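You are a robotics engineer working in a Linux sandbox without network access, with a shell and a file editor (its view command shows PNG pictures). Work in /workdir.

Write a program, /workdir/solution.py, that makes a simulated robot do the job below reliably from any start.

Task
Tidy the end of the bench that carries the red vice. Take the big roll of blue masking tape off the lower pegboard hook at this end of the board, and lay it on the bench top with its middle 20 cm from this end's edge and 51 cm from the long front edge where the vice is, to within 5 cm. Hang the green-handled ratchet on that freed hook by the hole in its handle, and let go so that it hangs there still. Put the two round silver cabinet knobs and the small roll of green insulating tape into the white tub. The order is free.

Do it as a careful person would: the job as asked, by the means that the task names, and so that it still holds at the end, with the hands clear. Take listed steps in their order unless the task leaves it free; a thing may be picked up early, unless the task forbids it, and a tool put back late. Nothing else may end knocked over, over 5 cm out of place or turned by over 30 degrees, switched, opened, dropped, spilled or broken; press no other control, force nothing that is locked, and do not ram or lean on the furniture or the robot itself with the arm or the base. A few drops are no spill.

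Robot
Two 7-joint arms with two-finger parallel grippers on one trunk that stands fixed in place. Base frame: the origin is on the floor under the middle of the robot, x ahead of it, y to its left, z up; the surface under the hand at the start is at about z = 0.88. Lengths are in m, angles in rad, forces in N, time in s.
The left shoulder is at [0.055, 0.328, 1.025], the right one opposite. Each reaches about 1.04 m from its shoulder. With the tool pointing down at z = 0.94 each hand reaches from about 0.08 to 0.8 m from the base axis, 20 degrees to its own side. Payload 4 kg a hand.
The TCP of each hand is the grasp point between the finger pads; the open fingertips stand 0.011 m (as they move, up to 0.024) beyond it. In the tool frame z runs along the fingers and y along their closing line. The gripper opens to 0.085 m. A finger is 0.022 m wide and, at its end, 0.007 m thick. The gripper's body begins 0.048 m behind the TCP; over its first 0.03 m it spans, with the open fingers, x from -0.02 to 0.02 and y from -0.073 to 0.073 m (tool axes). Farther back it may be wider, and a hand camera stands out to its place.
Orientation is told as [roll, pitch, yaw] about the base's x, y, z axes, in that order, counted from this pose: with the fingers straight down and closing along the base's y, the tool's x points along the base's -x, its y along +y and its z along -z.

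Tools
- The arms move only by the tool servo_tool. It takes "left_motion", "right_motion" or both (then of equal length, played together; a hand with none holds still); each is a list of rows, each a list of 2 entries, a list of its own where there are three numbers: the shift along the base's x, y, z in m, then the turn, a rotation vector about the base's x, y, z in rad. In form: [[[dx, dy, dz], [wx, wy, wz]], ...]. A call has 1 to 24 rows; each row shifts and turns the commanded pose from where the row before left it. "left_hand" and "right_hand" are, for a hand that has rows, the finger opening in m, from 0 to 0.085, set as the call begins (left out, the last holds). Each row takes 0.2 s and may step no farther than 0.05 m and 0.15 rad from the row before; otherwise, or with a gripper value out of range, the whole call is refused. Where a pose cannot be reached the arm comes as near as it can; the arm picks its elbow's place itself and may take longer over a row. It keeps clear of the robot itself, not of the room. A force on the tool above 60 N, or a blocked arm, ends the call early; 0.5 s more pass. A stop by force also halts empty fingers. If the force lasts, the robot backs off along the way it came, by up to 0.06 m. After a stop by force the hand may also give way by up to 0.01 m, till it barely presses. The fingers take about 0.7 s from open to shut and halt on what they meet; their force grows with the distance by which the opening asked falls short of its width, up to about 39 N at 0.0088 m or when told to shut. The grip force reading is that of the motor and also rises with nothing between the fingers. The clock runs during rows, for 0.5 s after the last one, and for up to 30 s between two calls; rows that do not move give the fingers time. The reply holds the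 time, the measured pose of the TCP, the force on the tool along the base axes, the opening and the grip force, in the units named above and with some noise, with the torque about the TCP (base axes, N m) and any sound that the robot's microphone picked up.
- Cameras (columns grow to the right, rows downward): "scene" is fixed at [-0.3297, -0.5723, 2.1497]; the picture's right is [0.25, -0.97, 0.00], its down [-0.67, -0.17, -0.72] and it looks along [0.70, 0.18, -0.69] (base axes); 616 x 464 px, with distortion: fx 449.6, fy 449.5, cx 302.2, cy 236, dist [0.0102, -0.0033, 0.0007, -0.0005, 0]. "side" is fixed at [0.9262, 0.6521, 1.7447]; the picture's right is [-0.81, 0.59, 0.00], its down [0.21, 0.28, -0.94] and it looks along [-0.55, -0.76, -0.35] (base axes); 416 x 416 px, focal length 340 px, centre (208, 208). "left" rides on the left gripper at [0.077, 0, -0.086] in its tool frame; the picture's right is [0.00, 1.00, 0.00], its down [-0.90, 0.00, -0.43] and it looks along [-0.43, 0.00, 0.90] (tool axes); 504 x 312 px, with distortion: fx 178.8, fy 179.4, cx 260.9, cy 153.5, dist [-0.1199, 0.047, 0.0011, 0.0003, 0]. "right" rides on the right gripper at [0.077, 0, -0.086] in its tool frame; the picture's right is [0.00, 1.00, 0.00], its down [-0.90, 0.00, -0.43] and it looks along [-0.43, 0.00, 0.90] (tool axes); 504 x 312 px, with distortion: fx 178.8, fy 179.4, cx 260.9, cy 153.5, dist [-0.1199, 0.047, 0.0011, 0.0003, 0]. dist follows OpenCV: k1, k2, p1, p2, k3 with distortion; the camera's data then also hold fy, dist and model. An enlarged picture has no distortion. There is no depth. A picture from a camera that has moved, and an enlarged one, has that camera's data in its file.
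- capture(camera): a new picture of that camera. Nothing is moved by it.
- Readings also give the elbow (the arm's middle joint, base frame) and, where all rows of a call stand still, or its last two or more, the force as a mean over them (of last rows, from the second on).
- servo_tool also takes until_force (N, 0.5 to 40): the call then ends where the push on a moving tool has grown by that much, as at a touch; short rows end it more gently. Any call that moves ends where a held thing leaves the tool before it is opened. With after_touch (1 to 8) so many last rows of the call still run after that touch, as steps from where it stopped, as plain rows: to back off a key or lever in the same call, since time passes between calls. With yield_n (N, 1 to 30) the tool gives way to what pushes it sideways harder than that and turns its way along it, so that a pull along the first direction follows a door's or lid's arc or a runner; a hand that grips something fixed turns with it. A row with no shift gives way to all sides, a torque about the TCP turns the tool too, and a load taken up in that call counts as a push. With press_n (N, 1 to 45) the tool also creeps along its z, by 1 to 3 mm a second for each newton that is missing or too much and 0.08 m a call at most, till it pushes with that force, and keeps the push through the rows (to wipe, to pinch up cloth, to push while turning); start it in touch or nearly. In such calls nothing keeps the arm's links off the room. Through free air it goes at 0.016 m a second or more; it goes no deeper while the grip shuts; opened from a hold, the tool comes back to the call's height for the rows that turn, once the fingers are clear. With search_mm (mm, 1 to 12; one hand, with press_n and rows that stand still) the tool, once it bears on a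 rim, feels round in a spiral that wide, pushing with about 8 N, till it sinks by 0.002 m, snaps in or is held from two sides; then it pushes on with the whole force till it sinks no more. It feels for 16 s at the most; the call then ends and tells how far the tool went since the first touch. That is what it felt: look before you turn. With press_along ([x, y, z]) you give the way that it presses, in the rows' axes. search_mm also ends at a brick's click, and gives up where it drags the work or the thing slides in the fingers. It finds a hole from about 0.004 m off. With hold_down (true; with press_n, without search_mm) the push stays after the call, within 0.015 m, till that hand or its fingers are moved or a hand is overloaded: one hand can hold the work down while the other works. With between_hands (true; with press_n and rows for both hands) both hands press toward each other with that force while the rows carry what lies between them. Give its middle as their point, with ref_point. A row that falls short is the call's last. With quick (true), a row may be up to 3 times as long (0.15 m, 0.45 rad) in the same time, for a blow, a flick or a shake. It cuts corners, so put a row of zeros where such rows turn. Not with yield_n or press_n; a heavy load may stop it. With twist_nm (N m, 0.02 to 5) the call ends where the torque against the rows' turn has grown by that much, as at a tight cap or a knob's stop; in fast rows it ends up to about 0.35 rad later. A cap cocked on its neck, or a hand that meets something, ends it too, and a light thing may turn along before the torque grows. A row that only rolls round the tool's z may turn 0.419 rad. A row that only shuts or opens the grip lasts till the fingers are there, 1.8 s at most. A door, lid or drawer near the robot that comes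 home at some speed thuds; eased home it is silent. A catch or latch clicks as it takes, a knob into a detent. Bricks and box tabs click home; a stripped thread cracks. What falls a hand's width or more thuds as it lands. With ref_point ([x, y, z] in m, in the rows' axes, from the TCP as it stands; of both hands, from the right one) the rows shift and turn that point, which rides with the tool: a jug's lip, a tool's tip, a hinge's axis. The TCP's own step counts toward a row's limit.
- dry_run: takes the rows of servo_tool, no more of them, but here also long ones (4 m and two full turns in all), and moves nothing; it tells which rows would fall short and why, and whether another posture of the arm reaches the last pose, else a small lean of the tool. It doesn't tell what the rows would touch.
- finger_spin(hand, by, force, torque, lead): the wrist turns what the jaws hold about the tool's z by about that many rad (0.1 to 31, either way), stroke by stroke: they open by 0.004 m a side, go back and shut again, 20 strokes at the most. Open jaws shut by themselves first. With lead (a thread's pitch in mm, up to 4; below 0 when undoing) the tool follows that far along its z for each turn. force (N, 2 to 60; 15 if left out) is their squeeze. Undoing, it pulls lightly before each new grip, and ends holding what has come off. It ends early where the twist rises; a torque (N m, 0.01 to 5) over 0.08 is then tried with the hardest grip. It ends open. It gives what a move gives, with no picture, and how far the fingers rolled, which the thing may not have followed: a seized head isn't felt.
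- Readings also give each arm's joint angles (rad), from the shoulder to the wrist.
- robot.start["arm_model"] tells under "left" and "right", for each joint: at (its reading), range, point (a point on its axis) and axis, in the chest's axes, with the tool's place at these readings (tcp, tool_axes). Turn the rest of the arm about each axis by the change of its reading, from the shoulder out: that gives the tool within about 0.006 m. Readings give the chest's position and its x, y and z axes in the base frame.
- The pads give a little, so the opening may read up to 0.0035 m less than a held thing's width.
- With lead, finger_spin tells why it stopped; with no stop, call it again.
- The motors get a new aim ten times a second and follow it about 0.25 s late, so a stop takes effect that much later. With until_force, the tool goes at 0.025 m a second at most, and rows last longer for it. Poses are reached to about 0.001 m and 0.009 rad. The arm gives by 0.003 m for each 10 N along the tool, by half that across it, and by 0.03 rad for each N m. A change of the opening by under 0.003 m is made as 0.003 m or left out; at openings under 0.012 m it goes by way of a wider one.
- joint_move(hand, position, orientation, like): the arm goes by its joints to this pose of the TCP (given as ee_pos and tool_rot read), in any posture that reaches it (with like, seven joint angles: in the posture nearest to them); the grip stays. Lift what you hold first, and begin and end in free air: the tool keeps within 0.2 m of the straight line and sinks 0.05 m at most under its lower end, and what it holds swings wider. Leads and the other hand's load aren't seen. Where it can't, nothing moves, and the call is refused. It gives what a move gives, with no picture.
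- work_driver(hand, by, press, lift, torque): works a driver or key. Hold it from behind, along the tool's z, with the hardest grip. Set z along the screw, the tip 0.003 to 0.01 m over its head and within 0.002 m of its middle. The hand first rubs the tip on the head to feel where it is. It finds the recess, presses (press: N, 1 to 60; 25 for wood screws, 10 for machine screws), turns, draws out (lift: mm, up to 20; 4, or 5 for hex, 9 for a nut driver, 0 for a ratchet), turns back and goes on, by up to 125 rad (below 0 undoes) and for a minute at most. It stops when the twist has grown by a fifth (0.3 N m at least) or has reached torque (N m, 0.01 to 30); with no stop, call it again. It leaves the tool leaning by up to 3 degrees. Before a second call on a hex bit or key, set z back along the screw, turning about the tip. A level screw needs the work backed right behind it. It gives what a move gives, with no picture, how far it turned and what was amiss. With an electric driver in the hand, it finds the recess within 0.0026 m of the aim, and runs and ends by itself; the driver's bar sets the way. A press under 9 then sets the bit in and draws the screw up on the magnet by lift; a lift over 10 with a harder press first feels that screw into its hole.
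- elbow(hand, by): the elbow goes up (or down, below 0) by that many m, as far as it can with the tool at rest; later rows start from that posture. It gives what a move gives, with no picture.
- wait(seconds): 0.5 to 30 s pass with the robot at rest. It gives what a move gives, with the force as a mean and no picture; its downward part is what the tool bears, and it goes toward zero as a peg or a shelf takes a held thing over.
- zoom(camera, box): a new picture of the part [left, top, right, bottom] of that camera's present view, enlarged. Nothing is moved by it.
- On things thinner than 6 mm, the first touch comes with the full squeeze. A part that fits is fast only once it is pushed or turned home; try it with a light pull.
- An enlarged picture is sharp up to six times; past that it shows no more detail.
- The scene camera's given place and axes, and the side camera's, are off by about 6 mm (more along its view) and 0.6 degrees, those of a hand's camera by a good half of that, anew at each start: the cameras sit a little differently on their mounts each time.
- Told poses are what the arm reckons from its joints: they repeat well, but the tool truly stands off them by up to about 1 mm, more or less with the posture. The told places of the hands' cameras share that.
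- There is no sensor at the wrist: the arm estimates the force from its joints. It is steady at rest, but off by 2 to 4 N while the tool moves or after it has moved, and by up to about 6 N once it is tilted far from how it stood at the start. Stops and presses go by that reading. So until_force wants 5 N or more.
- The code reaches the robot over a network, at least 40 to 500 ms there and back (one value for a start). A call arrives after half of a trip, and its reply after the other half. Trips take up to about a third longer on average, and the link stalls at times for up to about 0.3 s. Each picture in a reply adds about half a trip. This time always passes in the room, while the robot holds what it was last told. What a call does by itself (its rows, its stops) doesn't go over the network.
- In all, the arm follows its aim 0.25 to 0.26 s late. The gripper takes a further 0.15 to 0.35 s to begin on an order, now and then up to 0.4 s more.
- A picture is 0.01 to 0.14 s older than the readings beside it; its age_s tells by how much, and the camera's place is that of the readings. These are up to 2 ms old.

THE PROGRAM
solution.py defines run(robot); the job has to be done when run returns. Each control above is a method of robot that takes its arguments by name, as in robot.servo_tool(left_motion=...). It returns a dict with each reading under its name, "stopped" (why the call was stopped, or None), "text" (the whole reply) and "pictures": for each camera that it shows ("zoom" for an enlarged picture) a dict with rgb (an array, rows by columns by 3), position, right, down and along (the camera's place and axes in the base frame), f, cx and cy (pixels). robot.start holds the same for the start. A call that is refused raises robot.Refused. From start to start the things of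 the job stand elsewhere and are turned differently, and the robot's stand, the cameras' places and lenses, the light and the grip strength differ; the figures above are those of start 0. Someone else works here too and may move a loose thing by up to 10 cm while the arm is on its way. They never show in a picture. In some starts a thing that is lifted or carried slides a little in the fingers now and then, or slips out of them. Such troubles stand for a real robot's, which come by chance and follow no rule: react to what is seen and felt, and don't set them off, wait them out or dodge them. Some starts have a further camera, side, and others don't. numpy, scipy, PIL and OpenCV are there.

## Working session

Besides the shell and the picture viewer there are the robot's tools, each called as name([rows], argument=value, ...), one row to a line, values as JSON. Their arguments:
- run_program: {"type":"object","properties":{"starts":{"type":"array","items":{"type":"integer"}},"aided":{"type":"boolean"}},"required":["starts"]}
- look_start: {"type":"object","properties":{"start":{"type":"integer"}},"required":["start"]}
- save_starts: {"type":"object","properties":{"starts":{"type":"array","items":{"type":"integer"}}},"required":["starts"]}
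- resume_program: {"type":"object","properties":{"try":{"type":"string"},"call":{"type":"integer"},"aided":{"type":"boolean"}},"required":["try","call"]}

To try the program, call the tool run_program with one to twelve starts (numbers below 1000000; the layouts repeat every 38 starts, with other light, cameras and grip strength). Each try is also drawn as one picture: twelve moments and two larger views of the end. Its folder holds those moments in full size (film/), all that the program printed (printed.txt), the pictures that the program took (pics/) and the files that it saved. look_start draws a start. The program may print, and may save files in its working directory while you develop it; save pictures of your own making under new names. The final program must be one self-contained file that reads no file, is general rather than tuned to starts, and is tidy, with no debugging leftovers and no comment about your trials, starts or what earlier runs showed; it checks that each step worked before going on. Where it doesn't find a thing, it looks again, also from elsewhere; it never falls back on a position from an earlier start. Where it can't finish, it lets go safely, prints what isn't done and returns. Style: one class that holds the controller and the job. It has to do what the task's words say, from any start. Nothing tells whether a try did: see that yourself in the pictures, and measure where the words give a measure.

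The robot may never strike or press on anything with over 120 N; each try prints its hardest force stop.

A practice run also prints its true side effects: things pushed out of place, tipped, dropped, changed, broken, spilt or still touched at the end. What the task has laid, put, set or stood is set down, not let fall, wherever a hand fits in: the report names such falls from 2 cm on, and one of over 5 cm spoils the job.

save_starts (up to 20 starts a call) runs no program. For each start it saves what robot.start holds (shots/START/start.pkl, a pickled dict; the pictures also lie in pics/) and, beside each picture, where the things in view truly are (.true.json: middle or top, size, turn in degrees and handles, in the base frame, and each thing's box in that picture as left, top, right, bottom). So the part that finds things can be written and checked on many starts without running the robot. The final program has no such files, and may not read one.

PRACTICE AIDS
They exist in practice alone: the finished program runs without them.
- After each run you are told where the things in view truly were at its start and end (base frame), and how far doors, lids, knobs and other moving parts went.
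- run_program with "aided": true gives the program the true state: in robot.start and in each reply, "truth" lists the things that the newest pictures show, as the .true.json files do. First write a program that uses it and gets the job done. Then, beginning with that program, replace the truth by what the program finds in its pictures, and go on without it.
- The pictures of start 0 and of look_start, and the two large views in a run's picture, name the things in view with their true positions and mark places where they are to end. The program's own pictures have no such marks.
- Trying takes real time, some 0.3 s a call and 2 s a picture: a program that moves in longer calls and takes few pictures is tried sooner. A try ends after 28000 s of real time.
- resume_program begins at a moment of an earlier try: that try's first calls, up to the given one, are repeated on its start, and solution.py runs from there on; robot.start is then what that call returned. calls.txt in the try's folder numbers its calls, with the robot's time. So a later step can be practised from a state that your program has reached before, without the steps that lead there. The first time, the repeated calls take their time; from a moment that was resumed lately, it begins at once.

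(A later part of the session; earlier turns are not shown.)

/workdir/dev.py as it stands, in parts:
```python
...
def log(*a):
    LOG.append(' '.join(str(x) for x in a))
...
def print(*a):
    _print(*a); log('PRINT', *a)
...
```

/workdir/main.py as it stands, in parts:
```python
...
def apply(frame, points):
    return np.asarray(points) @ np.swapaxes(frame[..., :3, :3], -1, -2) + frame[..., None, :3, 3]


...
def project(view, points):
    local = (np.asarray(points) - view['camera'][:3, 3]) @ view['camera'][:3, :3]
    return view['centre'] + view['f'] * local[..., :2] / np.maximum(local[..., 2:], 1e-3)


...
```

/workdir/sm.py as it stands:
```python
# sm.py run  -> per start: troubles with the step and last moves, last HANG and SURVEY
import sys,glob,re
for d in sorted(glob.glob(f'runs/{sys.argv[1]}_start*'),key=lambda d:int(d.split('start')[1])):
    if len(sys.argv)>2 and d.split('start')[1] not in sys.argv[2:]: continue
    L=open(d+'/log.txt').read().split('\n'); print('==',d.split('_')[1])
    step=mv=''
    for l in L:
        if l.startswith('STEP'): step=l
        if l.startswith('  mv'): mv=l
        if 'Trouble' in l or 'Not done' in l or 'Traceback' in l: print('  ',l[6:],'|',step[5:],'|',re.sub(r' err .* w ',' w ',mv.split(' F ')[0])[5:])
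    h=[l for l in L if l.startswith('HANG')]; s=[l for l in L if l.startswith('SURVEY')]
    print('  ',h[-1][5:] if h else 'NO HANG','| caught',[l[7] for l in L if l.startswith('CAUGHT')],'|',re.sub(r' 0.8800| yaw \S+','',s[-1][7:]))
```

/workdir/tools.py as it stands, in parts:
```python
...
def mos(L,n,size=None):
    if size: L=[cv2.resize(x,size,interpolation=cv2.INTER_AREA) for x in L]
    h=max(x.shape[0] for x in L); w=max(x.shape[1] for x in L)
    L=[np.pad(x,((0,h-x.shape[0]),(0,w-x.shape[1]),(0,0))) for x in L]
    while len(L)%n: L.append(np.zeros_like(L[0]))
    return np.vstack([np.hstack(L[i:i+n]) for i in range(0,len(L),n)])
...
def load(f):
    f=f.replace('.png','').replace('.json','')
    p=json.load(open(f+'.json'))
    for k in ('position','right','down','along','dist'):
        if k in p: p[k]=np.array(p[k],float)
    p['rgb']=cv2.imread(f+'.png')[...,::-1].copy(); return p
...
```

View /workdir/runs/053_start21/film.png

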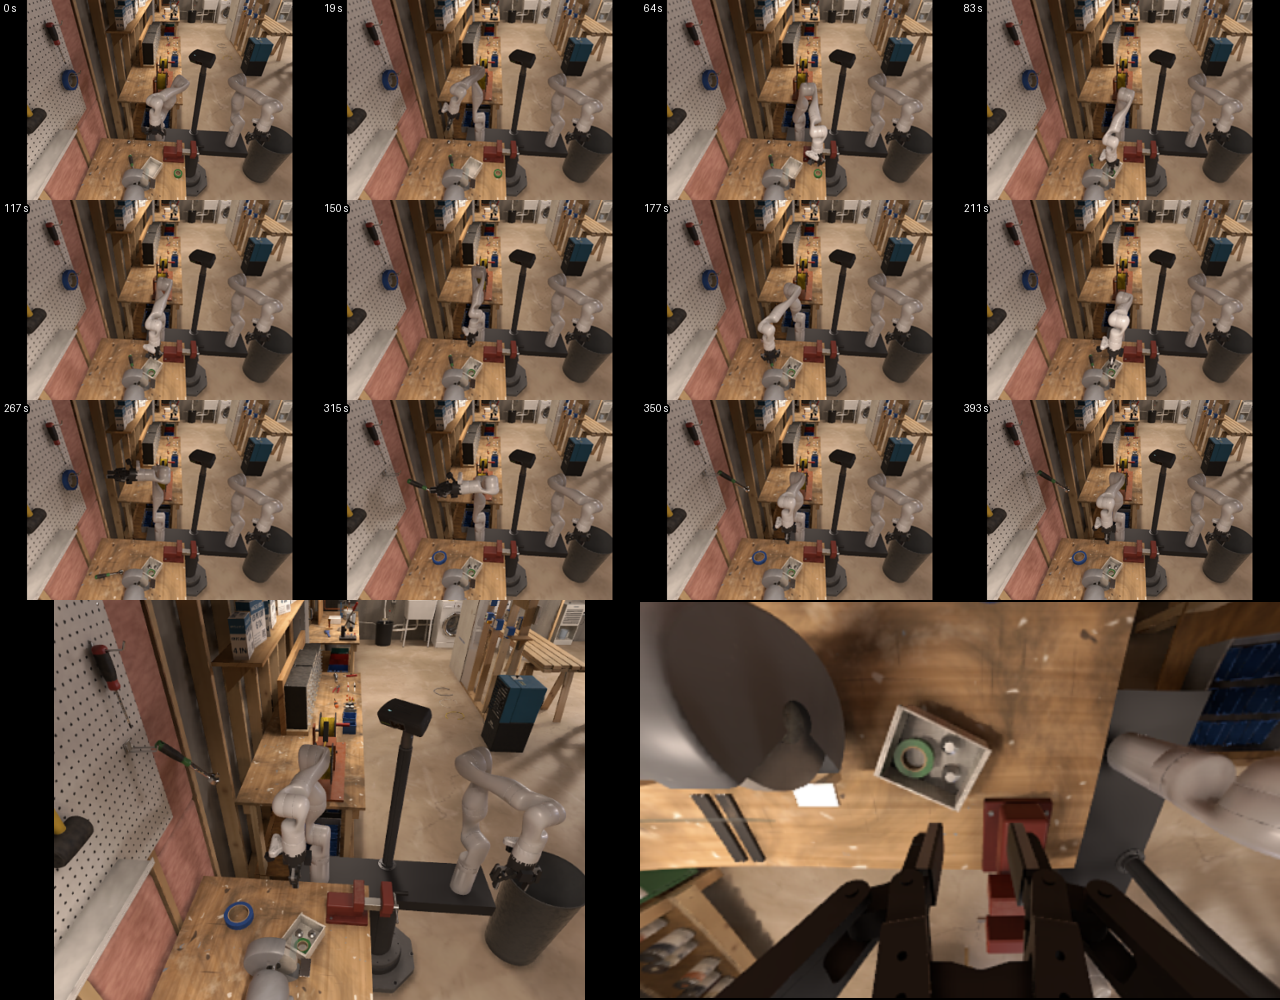

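run_program(starts=[27,28,29,31,33,34,36,37,38,39,40,41])

```text
start 27: the program ran to its end; ended at 370 s after 141 calls; force stops 0; side effects: none; picture: runs/054_start27/film.png
truly, at the start (base frame, m): masking tape middle [0.402, -0.794, 1.591], turned -11.0 degrees; ratchet middle [0.306, -0.508, 0.896], turned -16.0 degrees; bottom right pegboard hook top [0.402, -0.761, 1.629], turned 180.0 degrees; insulating tape middle [0.557, -0.223, 0.889], turned -74.0 degrees; weighing tub inside top [0.435, -0.369, 0.883], turned 98.0 degrees; cabinet knob middle [0.443, -0.558, 0.892], turned 75.0 degrees; cabinet knob middle [0.244, -0.262, 0.892], turned 113.0 degrees; weighing tub middle [0.435, -0.369, 0.905], turned 98.0 degrees; vice jaw middle [0.34, -0.097, 0.958], slid to 0.0 (shut 0.0, open 0.064); vice screw handle middle [0.316, -0.007, 0.93], turned to 0.0 degrees (shut 0.0, open 3840.0); bench grinder wheels middle [0.77, -0.43, 1.005], turned to 0.0 degrees (shut 0.0, open 180.0)
truly, at the end (base frame, m): masking tape middle [0.398, -0.619, 0.892], turned -76.0 degrees; ratchet middle [0.384, -0.668, 1.573], turned 96.0 degrees; bottom right pegboard hook top [0.402, -0.761, 1.629], turned 180.0 degrees; insulating tape middle [0.446, -0.341, 0.893], turned -65.0 degrees; weighing tub inside top [0.435, -0.369, 0.883], turned 98.0 degrees; cabinet knob middle [0.45, -0.4, 0.896], turned 50.0 degrees; cabinet knob middle [0.409, -0.394, 0.896], turned 118.0 degrees; weighing tub middle [0.435, -0.369, 0.905], turned 98.0 degrees; vice jaw middle [0.34, -0.097, 0.958], slid to 0.0 (shut 0.0, open 0.064); bench grinder wheels middle [0.77, -0.43, 1.005], turned to 0.0 degrees (shut 0.0, open 180.0); vice screw handle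 middle [0.316, -0.007, 0.93], turned to 0.0 degrees (shut 0.0, open 3840.0); bench grinder switch middle [0.77, -0.355, 0.908], turned to -7.0 degrees (shut -7.0, open 7.0)
truly, parts that move: vice jaw slides from 0 (shut) to 64 (open) mm: 0 at the start, 0 to 0 on the way, 0 at the end; vice screw handle turns from 0 (shut) to 3840 (open) degrees: 0 at the start, 0 to 0 on the way, 0 at the end; bench grinder wheels turns from 0 (shut) to 180 (open) degrees: 0 at the start, 0 to 0 on the way, 0 at the end; bench grinder switch turns from -7 (shut) to 7 (open) degrees: -7 at the start, -7 to -7 on the way, -7 at the end
The job is done.

start 28: the program ran to its end; ended at 352 s after 140 calls; force stops 0; side effects: none; picture: runs/054_start28/film.png
truly, at the start (base frame, m): masking tape middle [0.402, -0.794, 1.591], turned -11.0 degrees; ratchet middle [0.37, -0.518, 0.896], turned 0.0 degrees; bottom right pegboard hook top [0.402, -0.761, 1.629], turned 180.0 degrees; insulating tape middle [0.558, -0.161, 0.889], turned -79.0 degrees; weighing tub inside top [0.529, -0.307, 0.883], turned 108.0 degrees; cabinet knob middle [0.511, -0.545, 0.892], turned 0.0 degrees; cabinet knob middle [0.42, -0.463, 0.892], turned -168.0 degrees; weighing tub middle [0.529, -0.307, 0.905], turned 108.0 degrees; vice jaw middle [0.34, -0.097, 0.958], slid to 0.0 (shut 0.0, open 0.064); vice screw handle middle [0.316, -0.007, 0.93], turned to 0.0 degrees (shut 0.0, open 3840.0); bench grinder wheels middle [0.77, -0.43, 1.005], turned to 0.0 degrees (shut 0.0, open 180.0)
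truly, at the end (base frame, m): 
truly, parts that move: vice jaw slides from 0 (shut) to 64 (open) mm: 0 at the start, 0 to 0 on the way, 0 at the end; vice screw handle turns from 0 (shut) to 3840 (open) degrees: 0 at the start, 0 to 0 on the way, 0 at the end; bench grinder wheels turns from 0 (shut) to 180 (open) degrees: 0 at the start, 0 to 0 on the way, 0 at the end; bench grinder switch turns from -7 (shut) to 7 (open) degrees: -7 at the start, -7 to -7 on the way, -7 at the end
The job is done.

start 29: the program ran to its end; ended at 1600 s after 688 calls; force stops 0; side effects: none; picture: runs/054_start29/film.png
truly, at the start (base frame, m): masking tape middle [0.402, -0.794, 1.591], turned -11.0 degrees; ratchet middle [0.38, -0.457, 0.896], turned 0.0 degrees; bottom right pegboard hook top [0.402, -0.761, 1.629], turned 180.0 degrees; insulating tape middle [0.656, -0.224, 0.889], turned 13.0 degrees; weighing tub inside top [0.523, -0.305, 0.883], turned -16.0 degrees; cabinet knob middle [0.23, -0.417, 0.892], turned 96.0 degrees; cabinet knob middle [0.368, -0.534, 0.892], turned 146.0 degrees; weighing tub middle [0.523, -0.305, 0.905], turned -16.0 degrees; vice jaw middle [0.34, -0.097, 0.958], slid to 0.0 (shut 0.0, open 0.064); vice screw handle middle [0.316, -0.007, 0.93], turned to 0.0 degrees (shut 0.0, open 3840.0); bench grinder wheels middle [0.77, -0.43, 1.005], turned to 0.0 degrees (shut 0.0, open 180.0)
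truly, at the end (base frame, m): masking tape middle [0.398, -0.619, 0.892], turned -74.0 degrees; ratchet middle [0.385, -0.659, 1.585], turned 95.0 degrees; bottom right pegboard hook top [0.402, -0.761, 1.629], turned 180.0 degrees; insulating tape middle [0.497, -0.312, 0.893], turned -46.0 degrees; weighing tub inside top [0.523, -0.305, 0.883], turned -16.0 degrees; cabinet knob middle [0.534, -0.273, 0.896], turned 51.0 degrees; cabinet knob middle [0.35, -0.556, 0.892], turned 75.0 degrees; weighing tub middle [0.523, -0.305, 0.905], turned -16.0 degrees; vice jaw middle [0.34, -0.097, 0.958], slid to 0.0 (shut 0.0, open 0.064); bench grinder wheels middle [0.77, -0.43, 1.005], turned to 0.0 degrees (shut 0.0, open 180.0); vice screw handle middle [0.316, -0.007, 0.93], turned to 0.0 degrees (shut 0.0, open 3840.0); bench grinder switch middle [0.77, -0.355, 0.908], turned to -7.0 degrees (shut -7.0, open 7.0)
truly, parts that move: vice jaw slides from 0 (shut) to 64 (open) mm: 0 at the start, 0 to 0 on the way, 0 at the end; vice screw handle turns from 0 (shut) to 3840 (open) degrees: 0 at the start, 0 to 0 on the way, 0 at the end; bench grinder wheels turns from 0 (shut) to 180 (open) degrees: 0 at the start, 0 to 0 on the way, 0 at the end; bench grinder switch turns from -7 (shut) to 7 (open) degrees: -7 at the start, -7 to -7 on the way, -7 at the end
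Trouble: the fingers did not shut on the knob.
Trouble: the knob slipped from the fingers.
Trouble: the ratchet slipped from the fingers.
Trouble: the ratchet slipped from the fingers.
Trouble: the ratchet slipped from the fingers.
Trouble: the knob is not found.
Trouble: the knob is not found.
Trouble: the knob is not found.
Trouble: the knob is not found.
Trouble: the knob is not found.
Trouble: the knob is not found.
Not done: putting both knobs into the tub.

start 31: the program ran to its end; ended at 415 s after 168 calls; force stops 0; side effects: none; picture: runs/054_start31/film.png
truly, at the start (base frame, m): masking tape middle [0.402, -0.844, 1.591], turned -11.0 degrees; ratchet middle [0.548, -0.624, 0.896], turned 61.0 degrees; bottom right pegboard hook top [0.402, -0.811, 1.629], turned 180.0 degrees; insulating tape middle [0.537, -0.219, 0.889], turned 162.0 degrees; weighing tub inside top [0.532, -0.355, 0.883], turned -20.0 degrees; cabinet knob middle [0.251, -0.311, 0.892], turned 169.0 degrees; cabinet knob middle [0.438, -0.549, 0.892], turned 155.0 degrees; vice jaw middle [0.34, -0.147, 0.958], slid to 0.0 (shut 0.0, open 0.064); weighing tub middle [0.532, -0.355, 0.905], turned -20.0 degrees; vice screw handle middle [0.316, -0.057, 0.93], turned to 0.0 degrees (shut 0.0, open 3840.0); bench grinder wheels middle [0.77, -0.48, 1.005], turned to 0.0 degrees (shut 0.0, open 180.0)
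truly, at the end (base frame, m): masking tape middle [0.398, -0.669, 0.892], turned -72.0 degrees; ratchet middle [0.384, -0.718, 1.573], turned 97.0 degrees; bottom right pegboard hook top [0.402, -0.811, 1.629], turned 180.0 degrees; insulating tape middle [0.548, -0.375, 0.893], turned -143.0 degrees; weighing tub inside top [0.532, -0.355, 0.883], turned -20.0 degrees; cabinet knob middle [0.522, -0.318, 0.896], turned 48.0 degrees; cabinet knob middle [0.498, -0.353, 0.896], turned -159.0 degrees; weighing tub middle [0.532, -0.355, 0.905], turned -20.0 degrees; vice jaw middle [0.34, -0.147, 0.958], slid to 0.0 (shut 0.0, open 0.064); bench grinder wheels middle [0.77, -0.48, 1.005], turned to 0.0 degrees (shut 0.0, open 180.0); vice screw handle middle [0.316, -0.057, 0.93], turned to 0.0 degrees (shut 0.0, open 3840.0); bench grinder switch middle [0.77, -0.405, 0.908], turned to -7.0 degrees (shut -7.0, open 7.0)
truly, parts that move: vice jaw slides from 0 (shut) to 64 (open) mm: 0 at the start, 0 to 0 on the way, 0 at the end; vice screw handle turns from 0 (shut) to 3840 (open) degrees: 0 at the start, 0 to 0 on the way, 0 at the end; bench grinder wheels turns from 0 (shut) to 180 (open) degrees: 0 at the start, 0 to 0 on the way, 0 at the end; bench grinder switch turns from -7 (shut) to 7 (open) degrees: -7 at the start, -7 to -7 on the way, -7 at the end
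Trouble: the fingers did not shut on the knob.
The job is done.

start 33: the program ran to its end; ended at 358 s after 140 calls; force stops 0; side effects: none; picture: runs/054_start33/film.png
truly, at the start (base frame, m): masking tape middle [0.402, -0.844, 1.591], turned -11.0 degrees; ratchet middle [0.467, -0.6, 0.896], turned 14.0 degrees; bottom right pegboard hook top [0.402, -0.811, 1.629], turned 180.0 degrees; insulating tape middle [0.5, -0.212, 0.889], turned 124.0 degrees; weighing tub inside top [0.465, -0.395, 0.883], turned -36.0 degrees; cabinet knob middle [0.315, -0.475, 0.892], turned -125.0 degrees; cabinet knob middle [0.319, -0.359, 0.892], turned -97.0 degrees; weighing tub middle [0.465, -0.395, 0.905], turned -36.0 degrees; vice jaw middle [0.34, -0.147, 0.958], slid to 0.0 (shut 0.0, open 0.064); vice screw handle middle [0.316, -0.057, 0.93], turned to 0.0 degrees (shut 0.0, open 3840.0); bench grinder wheels middle [0.77, -0.48, 1.005], turned to 0.0 degrees (shut 0.0, open 180.0)
truly, at the end (base frame, m): masking tape middle [0.399, -0.67, 0.892], turned -73.0 degrees; ratchet middle [0.383, -0.718, 1.573], turned 97.0 degrees; bottom right pegboard hook top [0.402, -0.811, 1.629], turned 180.0 degrees; insulating tape middle [0.437, -0.392, 0.893], turned 45.0 degrees; weighing tub inside top [0.465, -0.395, 0.883], turned -36.0 degrees; cabinet knob middle [0.485, -0.374, 0.896], turned -178.0 degrees; cabinet knob middle [0.49, -0.416, 0.896], turned -4.0 degrees; weighing tub middle [0.465, -0.395, 0.905], turned -36.0 degrees; vice jaw middle [0.34, -0.147, 0.958], slid to 0.0 (shut 0.0, open 0.064); bench grinder wheels middle [0.77, -0.48, 1.005], turned to 0.0 degrees (shut 0.0, open 180.0); vice screw handle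 middle [0.316, -0.057, 0.93], turned to 0.0 degrees (shut 0.0, open 3840.0); bench grinder switch middle [0.77, -0.405, 0.908], turned to -7.0 degrees (shut -7.0, open 7.0)
truly, parts that move: vice jaw slides from 0 (shut) to 64 (open) mm: 0 at the start, 0 to 0 on the way, 0 at the end; vice screw handle turns from 0 (shut) to 3840 (open) degrees: 0 at the start, 0 to 0 on the way, 0 at the end; bench grinder wheels turns from 0 (shut) to 180 (open) degrees: 0 at the start, 0 to 0 on the way, 0 at the end; bench grinder switch turns from -7 (shut) to 7 (open) degrees: -7 at the start, -7 to -7 on the way, -7 at the end
The job is done.

start 34: the program ran to its end; ended at 444 s after 168 calls; force stops 0; side effects: none; picture: runs/054_start34/film.png
truly, at the start (base frame, m): masking tape middle [0.402, -0.794, 1.591], turned -11.0 degrees; ratchet middle [0.301, -0.548, 0.896], turned 7.0 degrees; bottom right pegboard hook top [0.402, -0.761, 1.629], turned 180.0 degrees; insulating tape middle [0.459, -0.24, 0.889], turned 68.0 degrees; weighing tub inside top [0.49, -0.499, 0.883], turned -112.0 degrees; cabinet knob middle [0.264, -0.325, 0.892], turned -101.0 degrees; cabinet knob middle [0.261, -0.403, 0.892], turned 78.0 degrees; vice jaw middle [0.34, -0.097, 0.958], slid to 0.0 (shut 0.0, open 0.064); weighing tub middle [0.49, -0.499, 0.905], turned -112.0 degrees; vice screw handle middle [0.316, -0.007, 0.93], turned to 0.0 degrees (shut 0.0, open 3840.0); bench grinder wheels middle [0.77, -0.43, 1.005], turned to 0.0 degrees (shut 0.0, open 180.0)
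truly, at the end (base frame, m): 
truly, parts that move: vice jaw slides from 0 (shut) to 64 (open) mm: 0 at the start, 0 to 0 on the way, 0 at the end; vice screw handle turns from 0 (shut) to 3840 (open) degrees: 0 at the start, 0 to 0 on the way, 0 at the end; bench grinder wheels turns from 0 (shut) to 180 (open) degrees: 0 at the start, 0 to 0 on the way, 0 at the end; bench grinder switch turns from -7 (shut) to 7 (open) degrees: -7 at the start, -7 to -7 on the way, -7 at the end
Trouble: the ratchet slipped from the fingers.
The job is done.

start 36: the program ran to its end; ended at 474 s after 168 calls; force stops 0; side effects: none; picture: runs/054_start36/film.png
truly, at the start (base frame, m): masking tape middle [0.402, -0.794, 1.591], turned -11.0 degrees; ratchet middle [0.443, -0.544, 0.896], turned 178.0 degrees; bottom right pegboard hook top [0.402, -0.761, 1.629], turned 180.0 degrees; insulating tape middle [0.232, -0.165, 0.889], turned -160.0 degrees; weighing tub inside top [0.427, -0.369, 0.883], turned 110.0 degrees; cabinet knob middle [0.295, -0.539, 0.892], turned -10.0 degrees; cabinet knob middle [0.287, -0.481, 0.892], turned -101.0 degrees; weighing tub middle [0.427, -0.369, 0.905], turned 109.0 degrees; vice jaw middle [0.34, -0.097, 0.958], slid to 0.0 (shut 0.0, open 0.064); vice screw handle middle [0.316, -0.007, 0.93], turned to 0.0 degrees (shut 0.0, open 3840.0); bench grinder wheels middle [0.77, -0.43, 1.005], turned to 0.0 degrees (shut 0.0, open 180.0)
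truly, at the end (base frame, m): 
truly, parts that move: vice jaw slides from 0 (shut) to 64 (open) mm: 0 at the start, 0 to 0 on the way, 0 at the end; vice screw handle turns from 0 (shut) to 3840 (open) degrees: 0 at the start, 0 to 0 on the way, 0 at the end; bench grinder wheels turns from 0 (shut) to 180 (open) degrees: 0 at the start, 0 to 0 on the way, 0 at the end; bench grinder switch turns from -7 (shut) to 7 (open) degrees: -7 at the start, -7 to -7 on the way, -7 at the end
Trouble: the fingers did not shut on the knob.
The job is done.

start 37: the program ran to its end; ended at 360 s after 140 calls; force stops 0; side effects: none; picture: runs/054_start37/film.png
truly, at the start (base frame, m): masking tape middle [0.402, -0.794, 1.591], turned -11.0 degrees; ratchet middle [0.349, -0.564, 0.896], turned 1.0 degrees; bottom right pegboard hook top [0.402, -0.761, 1.629], turned 180.0 degrees; insulating tape middle [0.549, -0.146, 0.889], turned -103.0 degrees; weighing tub inside top [0.494, -0.35, 0.883], turned -73.0 degrees; cabinet knob middle [0.248, -0.28, 0.892], turned 84.0 degrees; cabinet knob middle [0.504, -0.478, 0.892], turned -155.0 degrees; weighing tub middle [0.494, -0.35, 0.905], turned -73.0 degrees; vice jaw middle [0.34, -0.097, 0.958], slid to 0.0 (shut 0.0, open 0.064); vice screw handle middle [0.316, -0.007, 0.93], turned to 0.0 degrees (shut 0.0, open 3840.0); bench grinder wheels middle [0.77, -0.43, 1.005], turned to 0.0 degrees (shut 0.0, open 180.0)
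truly, at the end (base frame, m): 
truly, parts that move: vice jaw slides from 0 (shut) to 64 (open) mm: 0 at the start, 0 to 0 on the way, 0 at the end; vice screw handle turns from 0 (shut) to 3840 (open) degrees: 0 at the start, 0 to 0 on the way, 0 at the end; bench grinder wheels turns from 0 (shut) to 180 (open) degrees: 0 at the start, 0 to 0 on the way, 0 at the end; bench grinder switch turns from -7 (shut) to 7 (open) degrees: -7 at the start, -7 to -7 on the way, -7 at the end
The job is done.

start 38: the program ran to its end; ended at 419 s after 167 calls; force stops 0; side effects: none; picture: runs/054_start38/film.png
truly, at the start (base frame, m): masking tape middle [0.402, -0.794, 1.591], turned -11.0 degrees; ratchet middle [0.469, -0.521, 0.896], turned 169.0 degrees; bottom right pegboard hook top [0.402, -0.761, 1.629], turned 180.0 degrees; insulating tape middle [0.371, -0.331, 0.889], turned -139.0 degrees; weighing tub inside top [0.5, -0.383, 0.883], turned -84.0 degrees; cabinet knob middle [0.448, -0.197, 0.892], turned 44.0 degrees; cabinet knob middle [0.223, -0.349, 0.892], turned 155.0 degrees; weighing tub middle [0.5, -0.383, 0.905], turned -84.0 degrees; vice jaw middle [0.34, -0.097, 0.958], slid to 0.0 (shut 0.0, open 0.064); vice screw handle middle [0.316, -0.007, 0.93], turned to 0.0 degrees (shut 0.0, open 3840.0); bench grinder wheels middle [0.77, -0.43, 1.005], turned to 0.0 degrees (shut 0.0, open 180.0)
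truly, at the end (base frame, m): masking tape middle [0.398, -0.617, 0.892], turned -70.0 degrees; ratchet middle [0.383, -0.668, 1.573], turned 97.0 degrees; bottom right pegboard hook top [0.402, -0.761, 1.629], turned 180.0 degrees; insulating tape middle [0.52, -0.405, 0.893], turned 166.0 degrees; weighing tub inside top [0.5, -0.383, 0.883], turned -84.0 degrees; cabinet knob middle [0.471, -0.39, 0.896], turned 32.0 degrees; cabinet knob middle [0.492, -0.35, 0.896], turned 123.0 degrees; weighing tub middle [0.5, -0.383, 0.905], turned -84.0 degrees; vice jaw middle [0.34, -0.097, 0.958], slid to 0.0 (shut 0.0, open 0.064); bench grinder wheels middle [0.77, -0.43, 1.005], turned to 0.0 degrees (shut 0.0, open 180.0); vice screw handle middle [0.316, -0.007, 0.93], turned to 0.0 degrees (shut 0.0, open 3840.0); bench grinder switch middle [0.77, -0.355, 0.908], turned to -7.0 degrees (shut -7.0, open 7.0)
truly, parts that move: vice jaw slides from 0 (shut) to 64 (open) mm: 0 at the start, 0 to 0 on the way, 0 at the end; vice screw handle turns from 0 (shut) to 3840 (open) degrees: 0 at the start, 0 to 0 on the way, 0 at the end; bench grinder wheels turns from 0 (shut) to 180 (open) degrees: 0 at the start, 0 to 0 on the way, 0 at the end; bench grinder switch turns from -7 (shut) to 7 (open) degrees: -7 at the start, -7 to -7 on the way, -7 at the end
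Trouble: the fingers touched something on their way to the tape.
The job is done.

start 39: the program ran to its end; ended at 392 s after 140 calls; force stops 0; side effects: none; picture: runs/054_start39/film.png
truly, at the start (base frame, m): masking tape middle [0.402, -0.794, 1.591], turned -11.0 degrees; ratchet middle [0.396, -0.448, 0.896], turned 44.0 degrees; bottom right pegboard hook top [0.402, -0.761, 1.629], turned 180.0 degrees; insulating tape middle [0.438, -0.289, 0.889], turned -11.0 degrees; weighing tub inside top [0.643, -0.212, 0.883], turned -114.0 degrees; cabinet knob middle [0.345, -0.33, 0.892], turned -28.0 degrees; cabinet knob middle [0.451, -0.172, 0.892], turned -45.0 degrees; vice jaw middle [0.34, -0.097, 0.958], slid to 0.0 (shut 0.0, open 0.064); weighing tub middle [0.643, -0.212, 0.905], turned -114.0 degrees; vice screw handle middle [0.316, -0.007, 0.93], turned to 0.0 degrees (shut 0.0, open 3840.0); bench grinder wheels middle [0.77, -0.43, 1.005], turned to 0.0 degrees (shut 0.0, open 180.0)
truly, at the end (base frame, m): masking tape middle [0.399, -0.619, 0.892], turned -74.0 degrees; ratchet middle [0.383, -0.668, 1.573], turned 97.0 degrees; bottom right pegboard hook top [0.402, -0.761, 1.629], turned 180.0 degrees; insulating tape middle [0.618, -0.229, 0.893], turned -7.0 degrees; weighing tub inside top [0.643, -0.212, 0.883], turned -114.0 degrees; cabinet knob middle [0.672, -0.224, 0.896], turned 38.0 degrees; cabinet knob middle [0.644, -0.175, 0.896], turned -133.0 degrees; vice jaw middle [0.34, -0.097, 0.958], slid to 0.0 (shut 0.0, open 0.064); weighing tub middle [0.643, -0.212, 0.905], turned -114.0 degrees; bench grinder wheels middle [0.77, -0.43, 1.005], turned to 0.0 degrees (shut 0.0, open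 180.0); vice screw handle middle [0.316, -0.007, 0.93], turned to 0.0 degrees (shut 0.0, open 3840.0); bench grinder switch middle [0.77, -0.355, 0.908], turned to -7.0 degrees (shut -7.0, open 7.0)
truly, parts that move: vice jaw slides from 0 (shut) to 64 (open) mm: 0 at the start, 0 to 0 on the way, 0 at the end; vice screw handle turns from 0 (shut) to 3840 (open) degrees: 0 at the start, 0 to 0 on the way, 0 at the end; bench grinder wheels turns from 0 (shut) to 180 (open) degrees: 0 at the start, 0 to 0 on the way, 0 at the end; bench grinder switch turns from -7 (shut) to 7 (open) degrees: -7 at the start, -7 to -7 on the way, -7 at the end
The job is done.

start 40: the program ran to its end; ended at 441 s after 168 calls; force stops 0; side effects: none; picture: runs/054_start40/film.png
truly, at the start (base frame, m): masking tape middle [0.402, -0.794, 1.591], turned -11.0 degrees; ratchet middle [0.49, -0.507, 0.896], turned 170.0 degrees; bottom right pegboard hook top [0.402, -0.761, 1.629], turned 180.0 degrees; insulating tape middle [0.498, -0.139, 0.889], turned 90.0 degrees; weighing tub inside top [0.461, -0.271, 0.883], turned 89.0 degrees; cabinet knob middle [0.406, -0.387, 0.892], turned -47.0 degrees; cabinet knob middle [0.278, -0.393, 0.892], turned 160.0 degrees; weighing tub middle [0.461, -0.271, 0.905], turned 89.0 degrees; vice jaw middle [0.34, -0.097, 0.958], slid to 0.0 (shut 0.0, open 0.064); vice screw handle middle [0.316, -0.007, 0.93], turned to 0.0 degrees (shut 0.0, open 3840.0); bench grinder wheels middle [0.77, -0.43, 1.005], turned to 0.0 degrees (shut 0.0, open 180.0)
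truly, at the end (base frame, m): masking tape middle [0.398, -0.617, 0.892], turned -73.0 degrees; ratchet middle [0.384, -0.662, 1.58], turned 97.0 degrees; bottom right pegboard hook top [0.402, -0.761, 1.629], turned 180.0 degrees; insulating tape middle [0.448, -0.296, 0.893], turned 125.0 degrees; weighing tub inside top [0.461, -0.271, 0.883], turned 89.0 degrees; cabinet knob middle [0.45, -0.236, 0.896], turned -50.0 degrees; cabinet knob middle [0.493, -0.246, 0.896], turned -135.0 degrees; weighing tub middle [0.461, -0.271, 0.905], turned 89.0 degrees; vice jaw middle [0.34, -0.097, 0.958], slid to 0.0 (shut 0.0, open 0.064); bench grinder wheels middle [0.77, -0.43, 1.005], turned to 0.0 degrees (shut 0.0, open 180.0); vice screw handle middle [0.316, -0.007, 0.93], turned to 0.0 degrees (shut 0.0, open 3840.0); bench grinder switch middle [0.77, -0.355, 0.908], turned to -7.0 degrees (shut -7.0, open 7.0)
truly, parts that move: vice jaw slides from 0 (shut) to 64 (open) mm: 0 at the start, 0 to 0 on the way, 0 at the end; vice screw handle turns from 0 (shut) to 3840 (open) degrees: 0 at the start, 0 to 0 on the way, 0 at the end; bench grinder wheels turns from 0 (shut) to 180 (open) degrees: 0 at the start, 0 to 0 on the way, 0 at the end; bench grinder switch turns from -7 (shut) to 7 (open) degrees: -7 at the start, -7 to -7 on the way, -7 at the end
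Trouble: the fingers did not shut on the tape.
The job is done.

start 41: the program ran to its end; ended at 370 s after 140 calls; force stops 0; side effects: none; picture: runs/054_start41/film.png
truly, at the start (base frame, m): masking tape middle [0.452, -0.844, 1.591], turned -11.0 degrees; ratchet middle [0.569, -0.563, 0.896], turned 174.0 degrees; bottom right pegboard hook top [0.452, -0.811, 1.629], turned 180.0 degrees; insulating tape middle [0.605, -0.369, 0.889], turned -24.0 degrees; weighing tub inside top [0.675, -0.234, 0.883], turned -179.0 degrees; cabinet knob middle [0.487, -0.228, 0.892], turned -162.0 degrees; cabinet knob middle [0.296, -0.624, 0.892], turned -156.0 degrees; vice jaw middle [0.39, -0.147, 0.958], slid to 0.0 (shut 0.0, open 0.064); vice screw handle middle [0.366, -0.057, 0.93], turned to 0.0 degrees (shut 0.0, open 3840.0); weighing tub middle [0.675, -0.234, 0.905], turned -179.0 degrees
truly, at the end (base frame, m): masking tape middle [0.448, -0.668, 0.892], turned -74.0 degrees; ratchet middle [0.419, -0.721, 1.574], turned 110.0 degrees; bottom right pegboard hook top [0.452, -0.811, 1.629], turned 180.0 degrees; insulating tape middle [0.653, -0.25, 0.893], turned -135.0 degrees; weighing tub inside top [0.675, -0.234, 0.883], turned -179.0 degrees; cabinet knob middle [0.677, -0.204, 0.896], turned 111.0 degrees; cabinet knob middle [0.711, -0.244, 0.896], turned -66.0 degrees; vice jaw middle [0.39, -0.147, 0.958], slid to 0.0 (shut 0.0, open 0.064); weighing tub middle [0.675, -0.234, 0.905], turned -179.0 degrees; vice screw handle middle [0.366, -0.057, 0.93], turned to 0.0 degrees (shut 0.0, open 3840.0); bench grinder wheels middle [0.82, -0.48, 1.005], turned to 0.0 degrees (shut 0.0, open 180.0)
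truly, parts that move: vice jaw slides from 0 (shut) to 64 (open) mm: 0 at the start, 0 to 0 on the way, 0 at the end; vice screw handle turns from 0 (shut) to 3840 (open) degrees: 0 at the start, 0 to 0 on the way, 0 at the end; bench grinder wheels turns from 0 (shut) to 180 (open) degrees: 0 at the start, 0 to 0 on the way, 0 at the end; bench grinder switch turns from -7 (shut) to 7 (open) degrees: -7 at the start, -7 to -7 on the way, -7 at the end
The job is done.
```

```bash
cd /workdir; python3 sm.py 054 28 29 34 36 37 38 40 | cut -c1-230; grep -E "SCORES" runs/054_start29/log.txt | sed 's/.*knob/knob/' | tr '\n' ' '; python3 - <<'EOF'
import pickle,cv2,numpy as np
from main import *
from tools import mos
d=pickle.load(open('runs/054_start29/dev.pkl','rb'))
ims=[]; P=np.array([0.35,-0.556,0.892])
for i,v in list(enumerate(d['views']))[::-1]:
    u=project(v,P); 
    if 25<u[0]<480 and 25<u[1]<290 and apply(inv(v['camera']),[P])[0,2]>0.1:
        im=cv2.resize(cv2.getRectSubPix(v['rgb'][...,::-1].copy(),(60,60),tuple(u)),(200,200),interpolation=cv2.INTER_CUBIC); cv2.putText(im,str(i),(3,14),0,0.5,(0,255,255),1); ims.append(im)
    if len(ims)==6: break
cv2.imwrite('tmp.png',mos(ims,6))
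EOF
```

```text
== start28
   view 33 score 1.06 hole [ -2.8  -6.2 -14.2] swing 3 | caught ['T'] | corner (0.2010 -0.1110) tub(0.5301 -0.3074) roll(0.3981 -0.6193) tub: ['tape', 'knob', 'knob']
== start29
   Trouble: the fingers did not shut on the knob. | pick knob t 92.8 | t=117.8 (0.2411 -0.4352 1.0039) hlb [-60.0, -11.0, -0.0] w 0.0413
   Trouble: the knob slipped from the fingers. | pick knob t 152.8 | t=186.9 (0.3750 -0.5546 1.0054) hlb [-76.0, -12.0, 0.0] w 0.0
   Trouble: the ratchet slipped from the fingers. | pick ratchet t 352.9 | t=375.3 (0.4095 -0.4574 0.9663) hlb [-1.0, -0.0, 0.0] w 0.0
   Trouble: the ratchet slipped from the fingers. | pick ratchet t 586.3 | t=597.5 (0.5081 -0.4764 0.9546) hlb [-90.0, 55.0, 0.0] w 0.0
   Trouble: the ratchet slipped from the fingers. | thread  t 726.1 | t=727.9 (0.4856 -0.5174 1.1792) hlb [-88.0, 64.0, -1.0] w 0.0
   Trouble: the knob is not found. | deliver knob t 885.1 | t=885.1 (0.3402 -0.4778 1.6080) hlb [-83.0, 90.0, -0.0] w 0.036
   Trouble: the knob is not found. | deliver knob t 1008.4 | t=1008.4 (0.4316 -0.2857 1.1914) hlb [-90.0, -0.0, 17.0] w 0.036
   Trouble: the knob is not found. | deliver knob t 1122.3 | t=1122.3 (0.4318 -0.2878 1.1911) hlb [-90.0, -0.0, 17.0] w 0.036
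   Trouble: the knob is not found. | deliver knob t 1239.0 | t=1239.0 (0.4297 -0.2866 1.1906) hlb [-90.0, -0.0, 17.0] w 0.036
   Trouble: the knob is not found. | deliver knob t 1357.5 | t=1357.5 (0.4309 -0.2852 1.1912) hlb [-90.0, -0.0, 17.0] w 0.036
   Trouble: the knob is not found. | deliver knob t 1473.5 | t=1473.5 (0.4307 -0.2865 1.1901) hlb [-90.0, -1.0, 17.0] w 0.036
   Not done: putting both knobs into the tub. | deliver knob t 1473.5 | t=1595.9 (0.4202 -0.3815 1.1635) hlb [-90.0, -0.0, 0.0] w 0.036
   view 148 score 1.09 hole [  3.2 -10.5 -10. ] swing 3 | caught ['T'] | corner (0.2010 -0.1110) tub(0.5247 -0.3045) roll(0.3990 -0.6190) tub: ['tape', 'knob']
== start34
   Trouble: the ratchet slipped from the fingers. | pick ratchet t 176.2 | t=197.9 (0.3308 -0.5454 0.9748) hlb [-173.0, -0.0, 0.0] w 0.0
   view 44 score 1.05 hole [ -2.8  -6.2 -14.2] swing 3 | caught ['T'] | corner (0.2010 -0.1110) tub(0.4905 -0.4977) roll(0.3998 -0.6212) tub: ['tape', 'knob', 'knob']
== start36
   Trouble: the fingers did not shut on the knob. | pick knob t 103.2 | t=130.9 (0.2959 -0.5390 1.0042) hlb [-45.0, 0.0, 0.0] w 0.0412
   view 44 score 1.07 hole [  0.7  -6.  -14.4] swing 6 | caught ['T'] | corner (0.2010 -0.1110) tub(0.4277 -0.3689) roll(0.3990 -0.6190) tub: ['tape', 'knob', 'knob']
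== start37
   view 33 score 1.07 hole [ -3.8  -5.7 -14.7] swing 8 | caught ['T'] | corner (0.2010 -0.1130) tub(0.4944 -0.3511) roll(0.3984 -0.6231) tub: ['tape', 'knob', 'knob']
== start38
   Trouble: the fingers touched something on their way to the tape. | pick tape t 31.8 | t=73.0 (0.3523 -0.3407 1.0088) hlb [-60.0, -0.0, 0.0] w 0.0294
   view 44 score 1.05 hole [ -4.8  -6.2 -14.2] swing 3 | caught ['T'] | corner (0.2010 -0.1090) tub(0.5021 -0.3822) roll(0.4000 -0.6169) tub: ['tape', 'knob', 'knob']
== start40
   Trouble: the fingers did not shut on the tape. | pick tape t 33.8 | t=78.5 (0.5053 -0.1178 1.0091) hlb [-15.0, -0.0, 0.0] w 0.03
   view 44 score 1.10 hole [ -2.8  -9.1 -11.4] swing 3 | caught ['T'] | corner (0.2010 -0.1090) tub(0.4620 -0.2700) roll(0.3990 -0.6170) tub: ['tape', 'knob', 'knob']
knob[0.8, 0.78, 0.5] knob[0.79, 0.74, 0.53] knob[0.73, 0.52, 0.5] knob[0.77, 0.51, 0.48] knob[0.52, 0.5, 0.47] knob[0.5, 0.48, 0.46] knob[0.54, 0.51, 0.5] knob[0.51, 0.49, 0.44] knob[0.54, 0.51, 0.46] knob[0.52, 0.48, 0.44] knob[0.5, 0.49, 0.48] knob[0.51, 0.49, 0.42] knob[0.5, 0.46, 0.45] knob[0.5, 0.48, 0.44] knob[0.5, 0.48, 0.47] knob[0.51, 0.49, 0.44] knob[0.51, 0.51, 0.47] knob[0.51, 0.49, 0.42] knob[0.52, 0.52, 0.47] knob[0.52, 0.48, 0.45] knob[0.51, 0.49, 0.47] knob[0.51, 0.48, 0.44] 
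```

View /workdir/tmp.png

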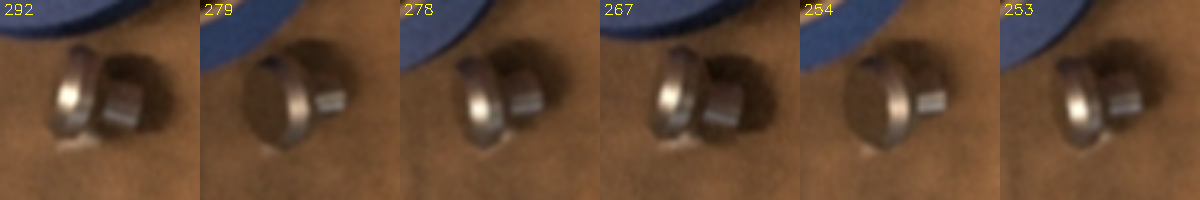

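```bash
cd /workdir && for s in 40 29 39; do echo == $s; grep -B3 -A3 CAUGHT runs/054_start$s/log.txt | tail -7 | sed 's/ q \[.*\] el [0-9.]*//' | cut -c1-170; grep "TRACE cap" runs/054_start$s/log.txt | tail -3 | cut -c1-100; done
```

```text
== 40
  mv t=366.3 (0.3806 -0.6082 1.5907) hlb [-86.0, 83.0, -2.0] err [1.  0.9 0.9] w 0.0152 F [1.1, 0.7, 0.0]  
  mv t=368.2 (0.3807 -0.6054 1.5892) hlb [-86.0, 83.0, -2.0] err [ 1.9 -4.2  3.7] w 0.0152 F [1.8, 1.8, -1.4] stopped in row 6 (right hand): the force on the tool changed
  mv t=369.2 (0.3794 -0.6087 1.5902) hlb [-86.0, 83.0, -2.0] err [-0.2  0.4  0.4] w 0.0152 F [2.1, 3.0, -1.9]  
CAUGHT True
  mv t=372.8 (0.3801 -0.6225 1.5606) hlb [-85.0, 96.0, -2.0] err [ 0.2  8.5 10.3] w 0.0152 F [1.8, 4.7, -1.2] stopped in row 14 (right hand): the force on the tool change
  mv t=374.1 (0.3796 -0.6236 1.5616) hlb [-85.0, 97.0, -2.0] err [-0.5 -1.1  1. ] w 0.036 F [1.9, 2.4, 2.4]  
  mv t=377.2 (0.3712 -0.5216 1.5803) hlb [-85.0, 97.0, -2.0] err [-1.4 -1.5  0.7] w 0.036 F [2.1, 0.8, 0.4]  
TRACE cap view 40 2.52 (0.3987 -0.6602 1.6225) shift [ 0.4 -1.8  0.7]
TRACE cap view 41 2.50 (0.3936 -0.7136 1.6666) shift [ 0.2  1.4 -0.2]
TRACE cap view 42 2.39 (0.3915 -0.7256 1.6493) shift [-0.1 -1.1  0.9]
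== 29
  mv t=874.0 (0.3798 -0.6082 1.5915) hlb [-86.0, 82.0, -2.0] err [-1.3  1.1  0.5] w 0.0157 F [0.6, 0.8, -0.4]  
  mv t=875.8 (0.3796 -0.6059 1.5897) hlb [-86.0, 82.0, -2.0] err [-0.7 -4.5  2.9] w 0.0157 F [-0.1, 0.1, -0.5] stopped in row 5 (right hand): the force on the tool change
  mv t=876.7 (0.3815 -0.6091 1.5915) hlb [-86.0, 82.0, -2.0] err [0.4 0.2 0.5] w 0.0157 F [-1.0, 1.3, 0.0]  
CAUGHT True
  mv t=879.9 (0.3820 -0.6207 1.5658) hlb [-86.0, 95.0, -1.0] err [ 0.6 10.4 14.2] w 0.0157 F [-1.1, 3.5, -1.7] stopped in row 13 (right hand): the force on the tool chang
  mv t=881.4 (0.3813 -0.6221 1.5666) hlb [-86.0, 95.0, -1.0] err [-0.7 -1.4  0.8] w 0.036 F [-0.7, 2.6, 1.0]  
  mv t=883.6 (0.3741 -0.5202 1.5886) hlb [-86.0, 95.0, -1.0] err [-0.8 -1.4  1.3] w 0.036 F [-0.1, -0.3, 1.1]  
TRACE cap view 144 2.30 (0.3970 -0.6616 1.6228) shift [ 1.  -0.6  1.3]
TRACE cap view 145 2.36 (0.3902 -0.7152 1.6668) shift [0.2 1.2 0.1]
TRACE cap view 146 2.13 (0.3923 -0.7255 1.6485) shift [ 0.3 -1.1 -0.6]
== 39
  mv t=311.7 (0.3782 -0.6060 1.5901) hlb [-85.0, 82.0, -2.0] err [-0.5 -0.1  0.5] w 0.0151 F [0.5, 0.0, -2.8]  
  mv t=313.5 (0.3782 -0.6049 1.5889) hlb [-85.0, 82.0, -2.0] err [ 0.3 -6.9  3.6] w 0.0151 F [1.0, -2.3, -2.0] stopped in row 4 (right hand): the force on the tool change
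  mv t=314.6 (0.3786 -0.6057 1.5905) hlb [-85.0, 82.0, -2.0] err [-0.1  0.2  0.9] w 0.0151 F [0.2, -1.8, -3.9]  
CAUGHT True
  mv t=318.7 (0.3788 -0.6291 1.5509) hlb [-85.0, 99.0, -2.0] err [-0.2 -1.   1.3] w 0.0151 F [1.7, -4.8, 2.6]  
  mv t=320.8 (0.3786 -0.6296 1.5501) hlb [-85.0, 100.0, -2.0] err [-0.4 -1.5  0.5] w 0.036 F [0.7, -1.1, 0.6]  
  mv t=323.6 (0.3708 -0.5244 1.5636) hlb [-85.0, 99.0, -2.0] err [-0.2  0.5  0.3] w 0.036 F [0.0, -2.3, -0.8]  
TRACE cap view 29 2.55 (0.3965 -0.6644 1.6244) shift [-0.4 -2.6  2.3]
TRACE cap view 30 2.52 (0.3913 -0.7151 1.6668) shift [0.2 1.2 0.3]
TRACE cap view 31 2.42 (0.3908 -0.7256 1.6484) shift [ 0.2 -1.4 -0.5]
```

```bash
cd /workdir && python3 - <<'EOF'
import glob,re,numpy as np
rows=[]
def P(l): return np.array(re.search(r'\((.*?)\)',l).group(1).split(),float)
def E(l): return np.array(re.search(r'err \[(.*?)\]',l).group(1).split(),float)
def F(l): return np.array(eval(re.search(r' F (\[.*?\])',l).group(1)))
for d in sorted(glob.glob('runs/05[234]_start*')):
    L=open(d+'/log.txt').read().split('\n'); i=max(k for k,l in enumerate(L) if l.startswith('CAUGHT'))
    h=[l for l in L if l.startswith('HANG')][-1]
    rows.append((9-np.linalg.norm(E(L[i-2])),d[5:],(F(L[i+1])-F(L[i-1])).round(0),'STOP' if 'stopped' in L[i+1] else '',re.search(r'hole (\[.*?\])',h).group(1)))
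for r in sorted(rows,key=lambda r:r[0]): print('%.1f'%r[0],*r[1:])
EOF
```

```text
-0.6 053_start14 [0. 0. 2.] STOP [  0.7  -6.  -14.4]
-0.6 052_start5 [0. 1. 2.] STOP [ -0.3  -4.9 -15.6]
0.1 052_start30 [-4.  0.  4.] STOP [ -2.8  -6.2 -14.2]
0.7 054_start31 [ 0. -3.  2.] STOP [ -2.8  -6.2 -14.2]
0.8 054_start33 [-1. -4.  4.]  [ -4.8  -6.2 -14.2]
0.8 054_start27 [1. 3. 6.]  [ -4.8  -6.2 -14.2]
0.9 053_start21 [ 1. -1.  0.] STOP [ -0.3  -5.4 -15.1]
1.1 054_start37 [ 2. -2.  3.]  [ -3.8  -5.7 -14.7]
1.2 054_start39 [ 2. -3.  6.]  [ -4.8  -6.2 -14.2]
1.2 054_start34 [ 2. -2.  4.]  [ -2.8  -6.2 -14.2]
1.4 053_start53 [-2.  0. -0.] STOP [  0.5  -6.2 -14.3]
1.4 053_start16 [ 1. -3.  3.]  [  0.7  -6.  -14.4]
1.4 052_start11 [ 1. -0.  3.]  [ -4.8  -6.2 -14.2]
1.4 052_start32 [ 3. -3.  3.]  [ -2.8  -6.2 -14.2]
1.5 053_start23 [ 1. -2.  1.]  [  0.7  -6.  -14.4]
1.5 053_start6 [-1.  2.  6.]  [ -0.8  -7.7 -12.8]
1.5 054_start36 [ 2. -3.  4.]  [  0.7  -6.  -14.4]
1.5 052_start18 [ 1. -1.  4.]  [ -2.8  -6.2 -14.2]
1.5 053_start35 [-0.  2.  2.] STOP [ -0.3  -6.8 -13.7]
1.6 053_start25 [ 1. -2.  5.]  [  0.7  -6.  -14.4]
1.9 053_start13 [ 0. -0.  4.]  [ -4.8  -6.2 -14.2]
2.0 054_start38 [ 0. -1.  4.]  [ -4.8  -6.2 -14.2]
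2.1 053_start22 [ 3. -2.  1.]  [ -2.8  -6.2 -14.2]
2.3 052_start24 [-0.  5.  6.] STOP [  1.7 -10.6  -9.9]
2.3 053_start12 [ 1.  3. -1.] STOP [  0.3  -9.2 -11.3]
2.3 054_start28 [0. 1. 2.]  [ -2.8  -6.2 -14.2]
2.5 053_start19 [2. 1. 2.] STOP [ -1.8  -5.7 -14.7]
2.9 054_start41 [ 1. -2.  1.]  [  0.5  -5.7 -14.8]
3.1 054_start40 [-0.  2.  1.] STOP [ -2.8  -9.1 -11.4]
3.6 054_start29 [-0.  2. -2.] STOP [  3.2 -10.5 -10. ]
```

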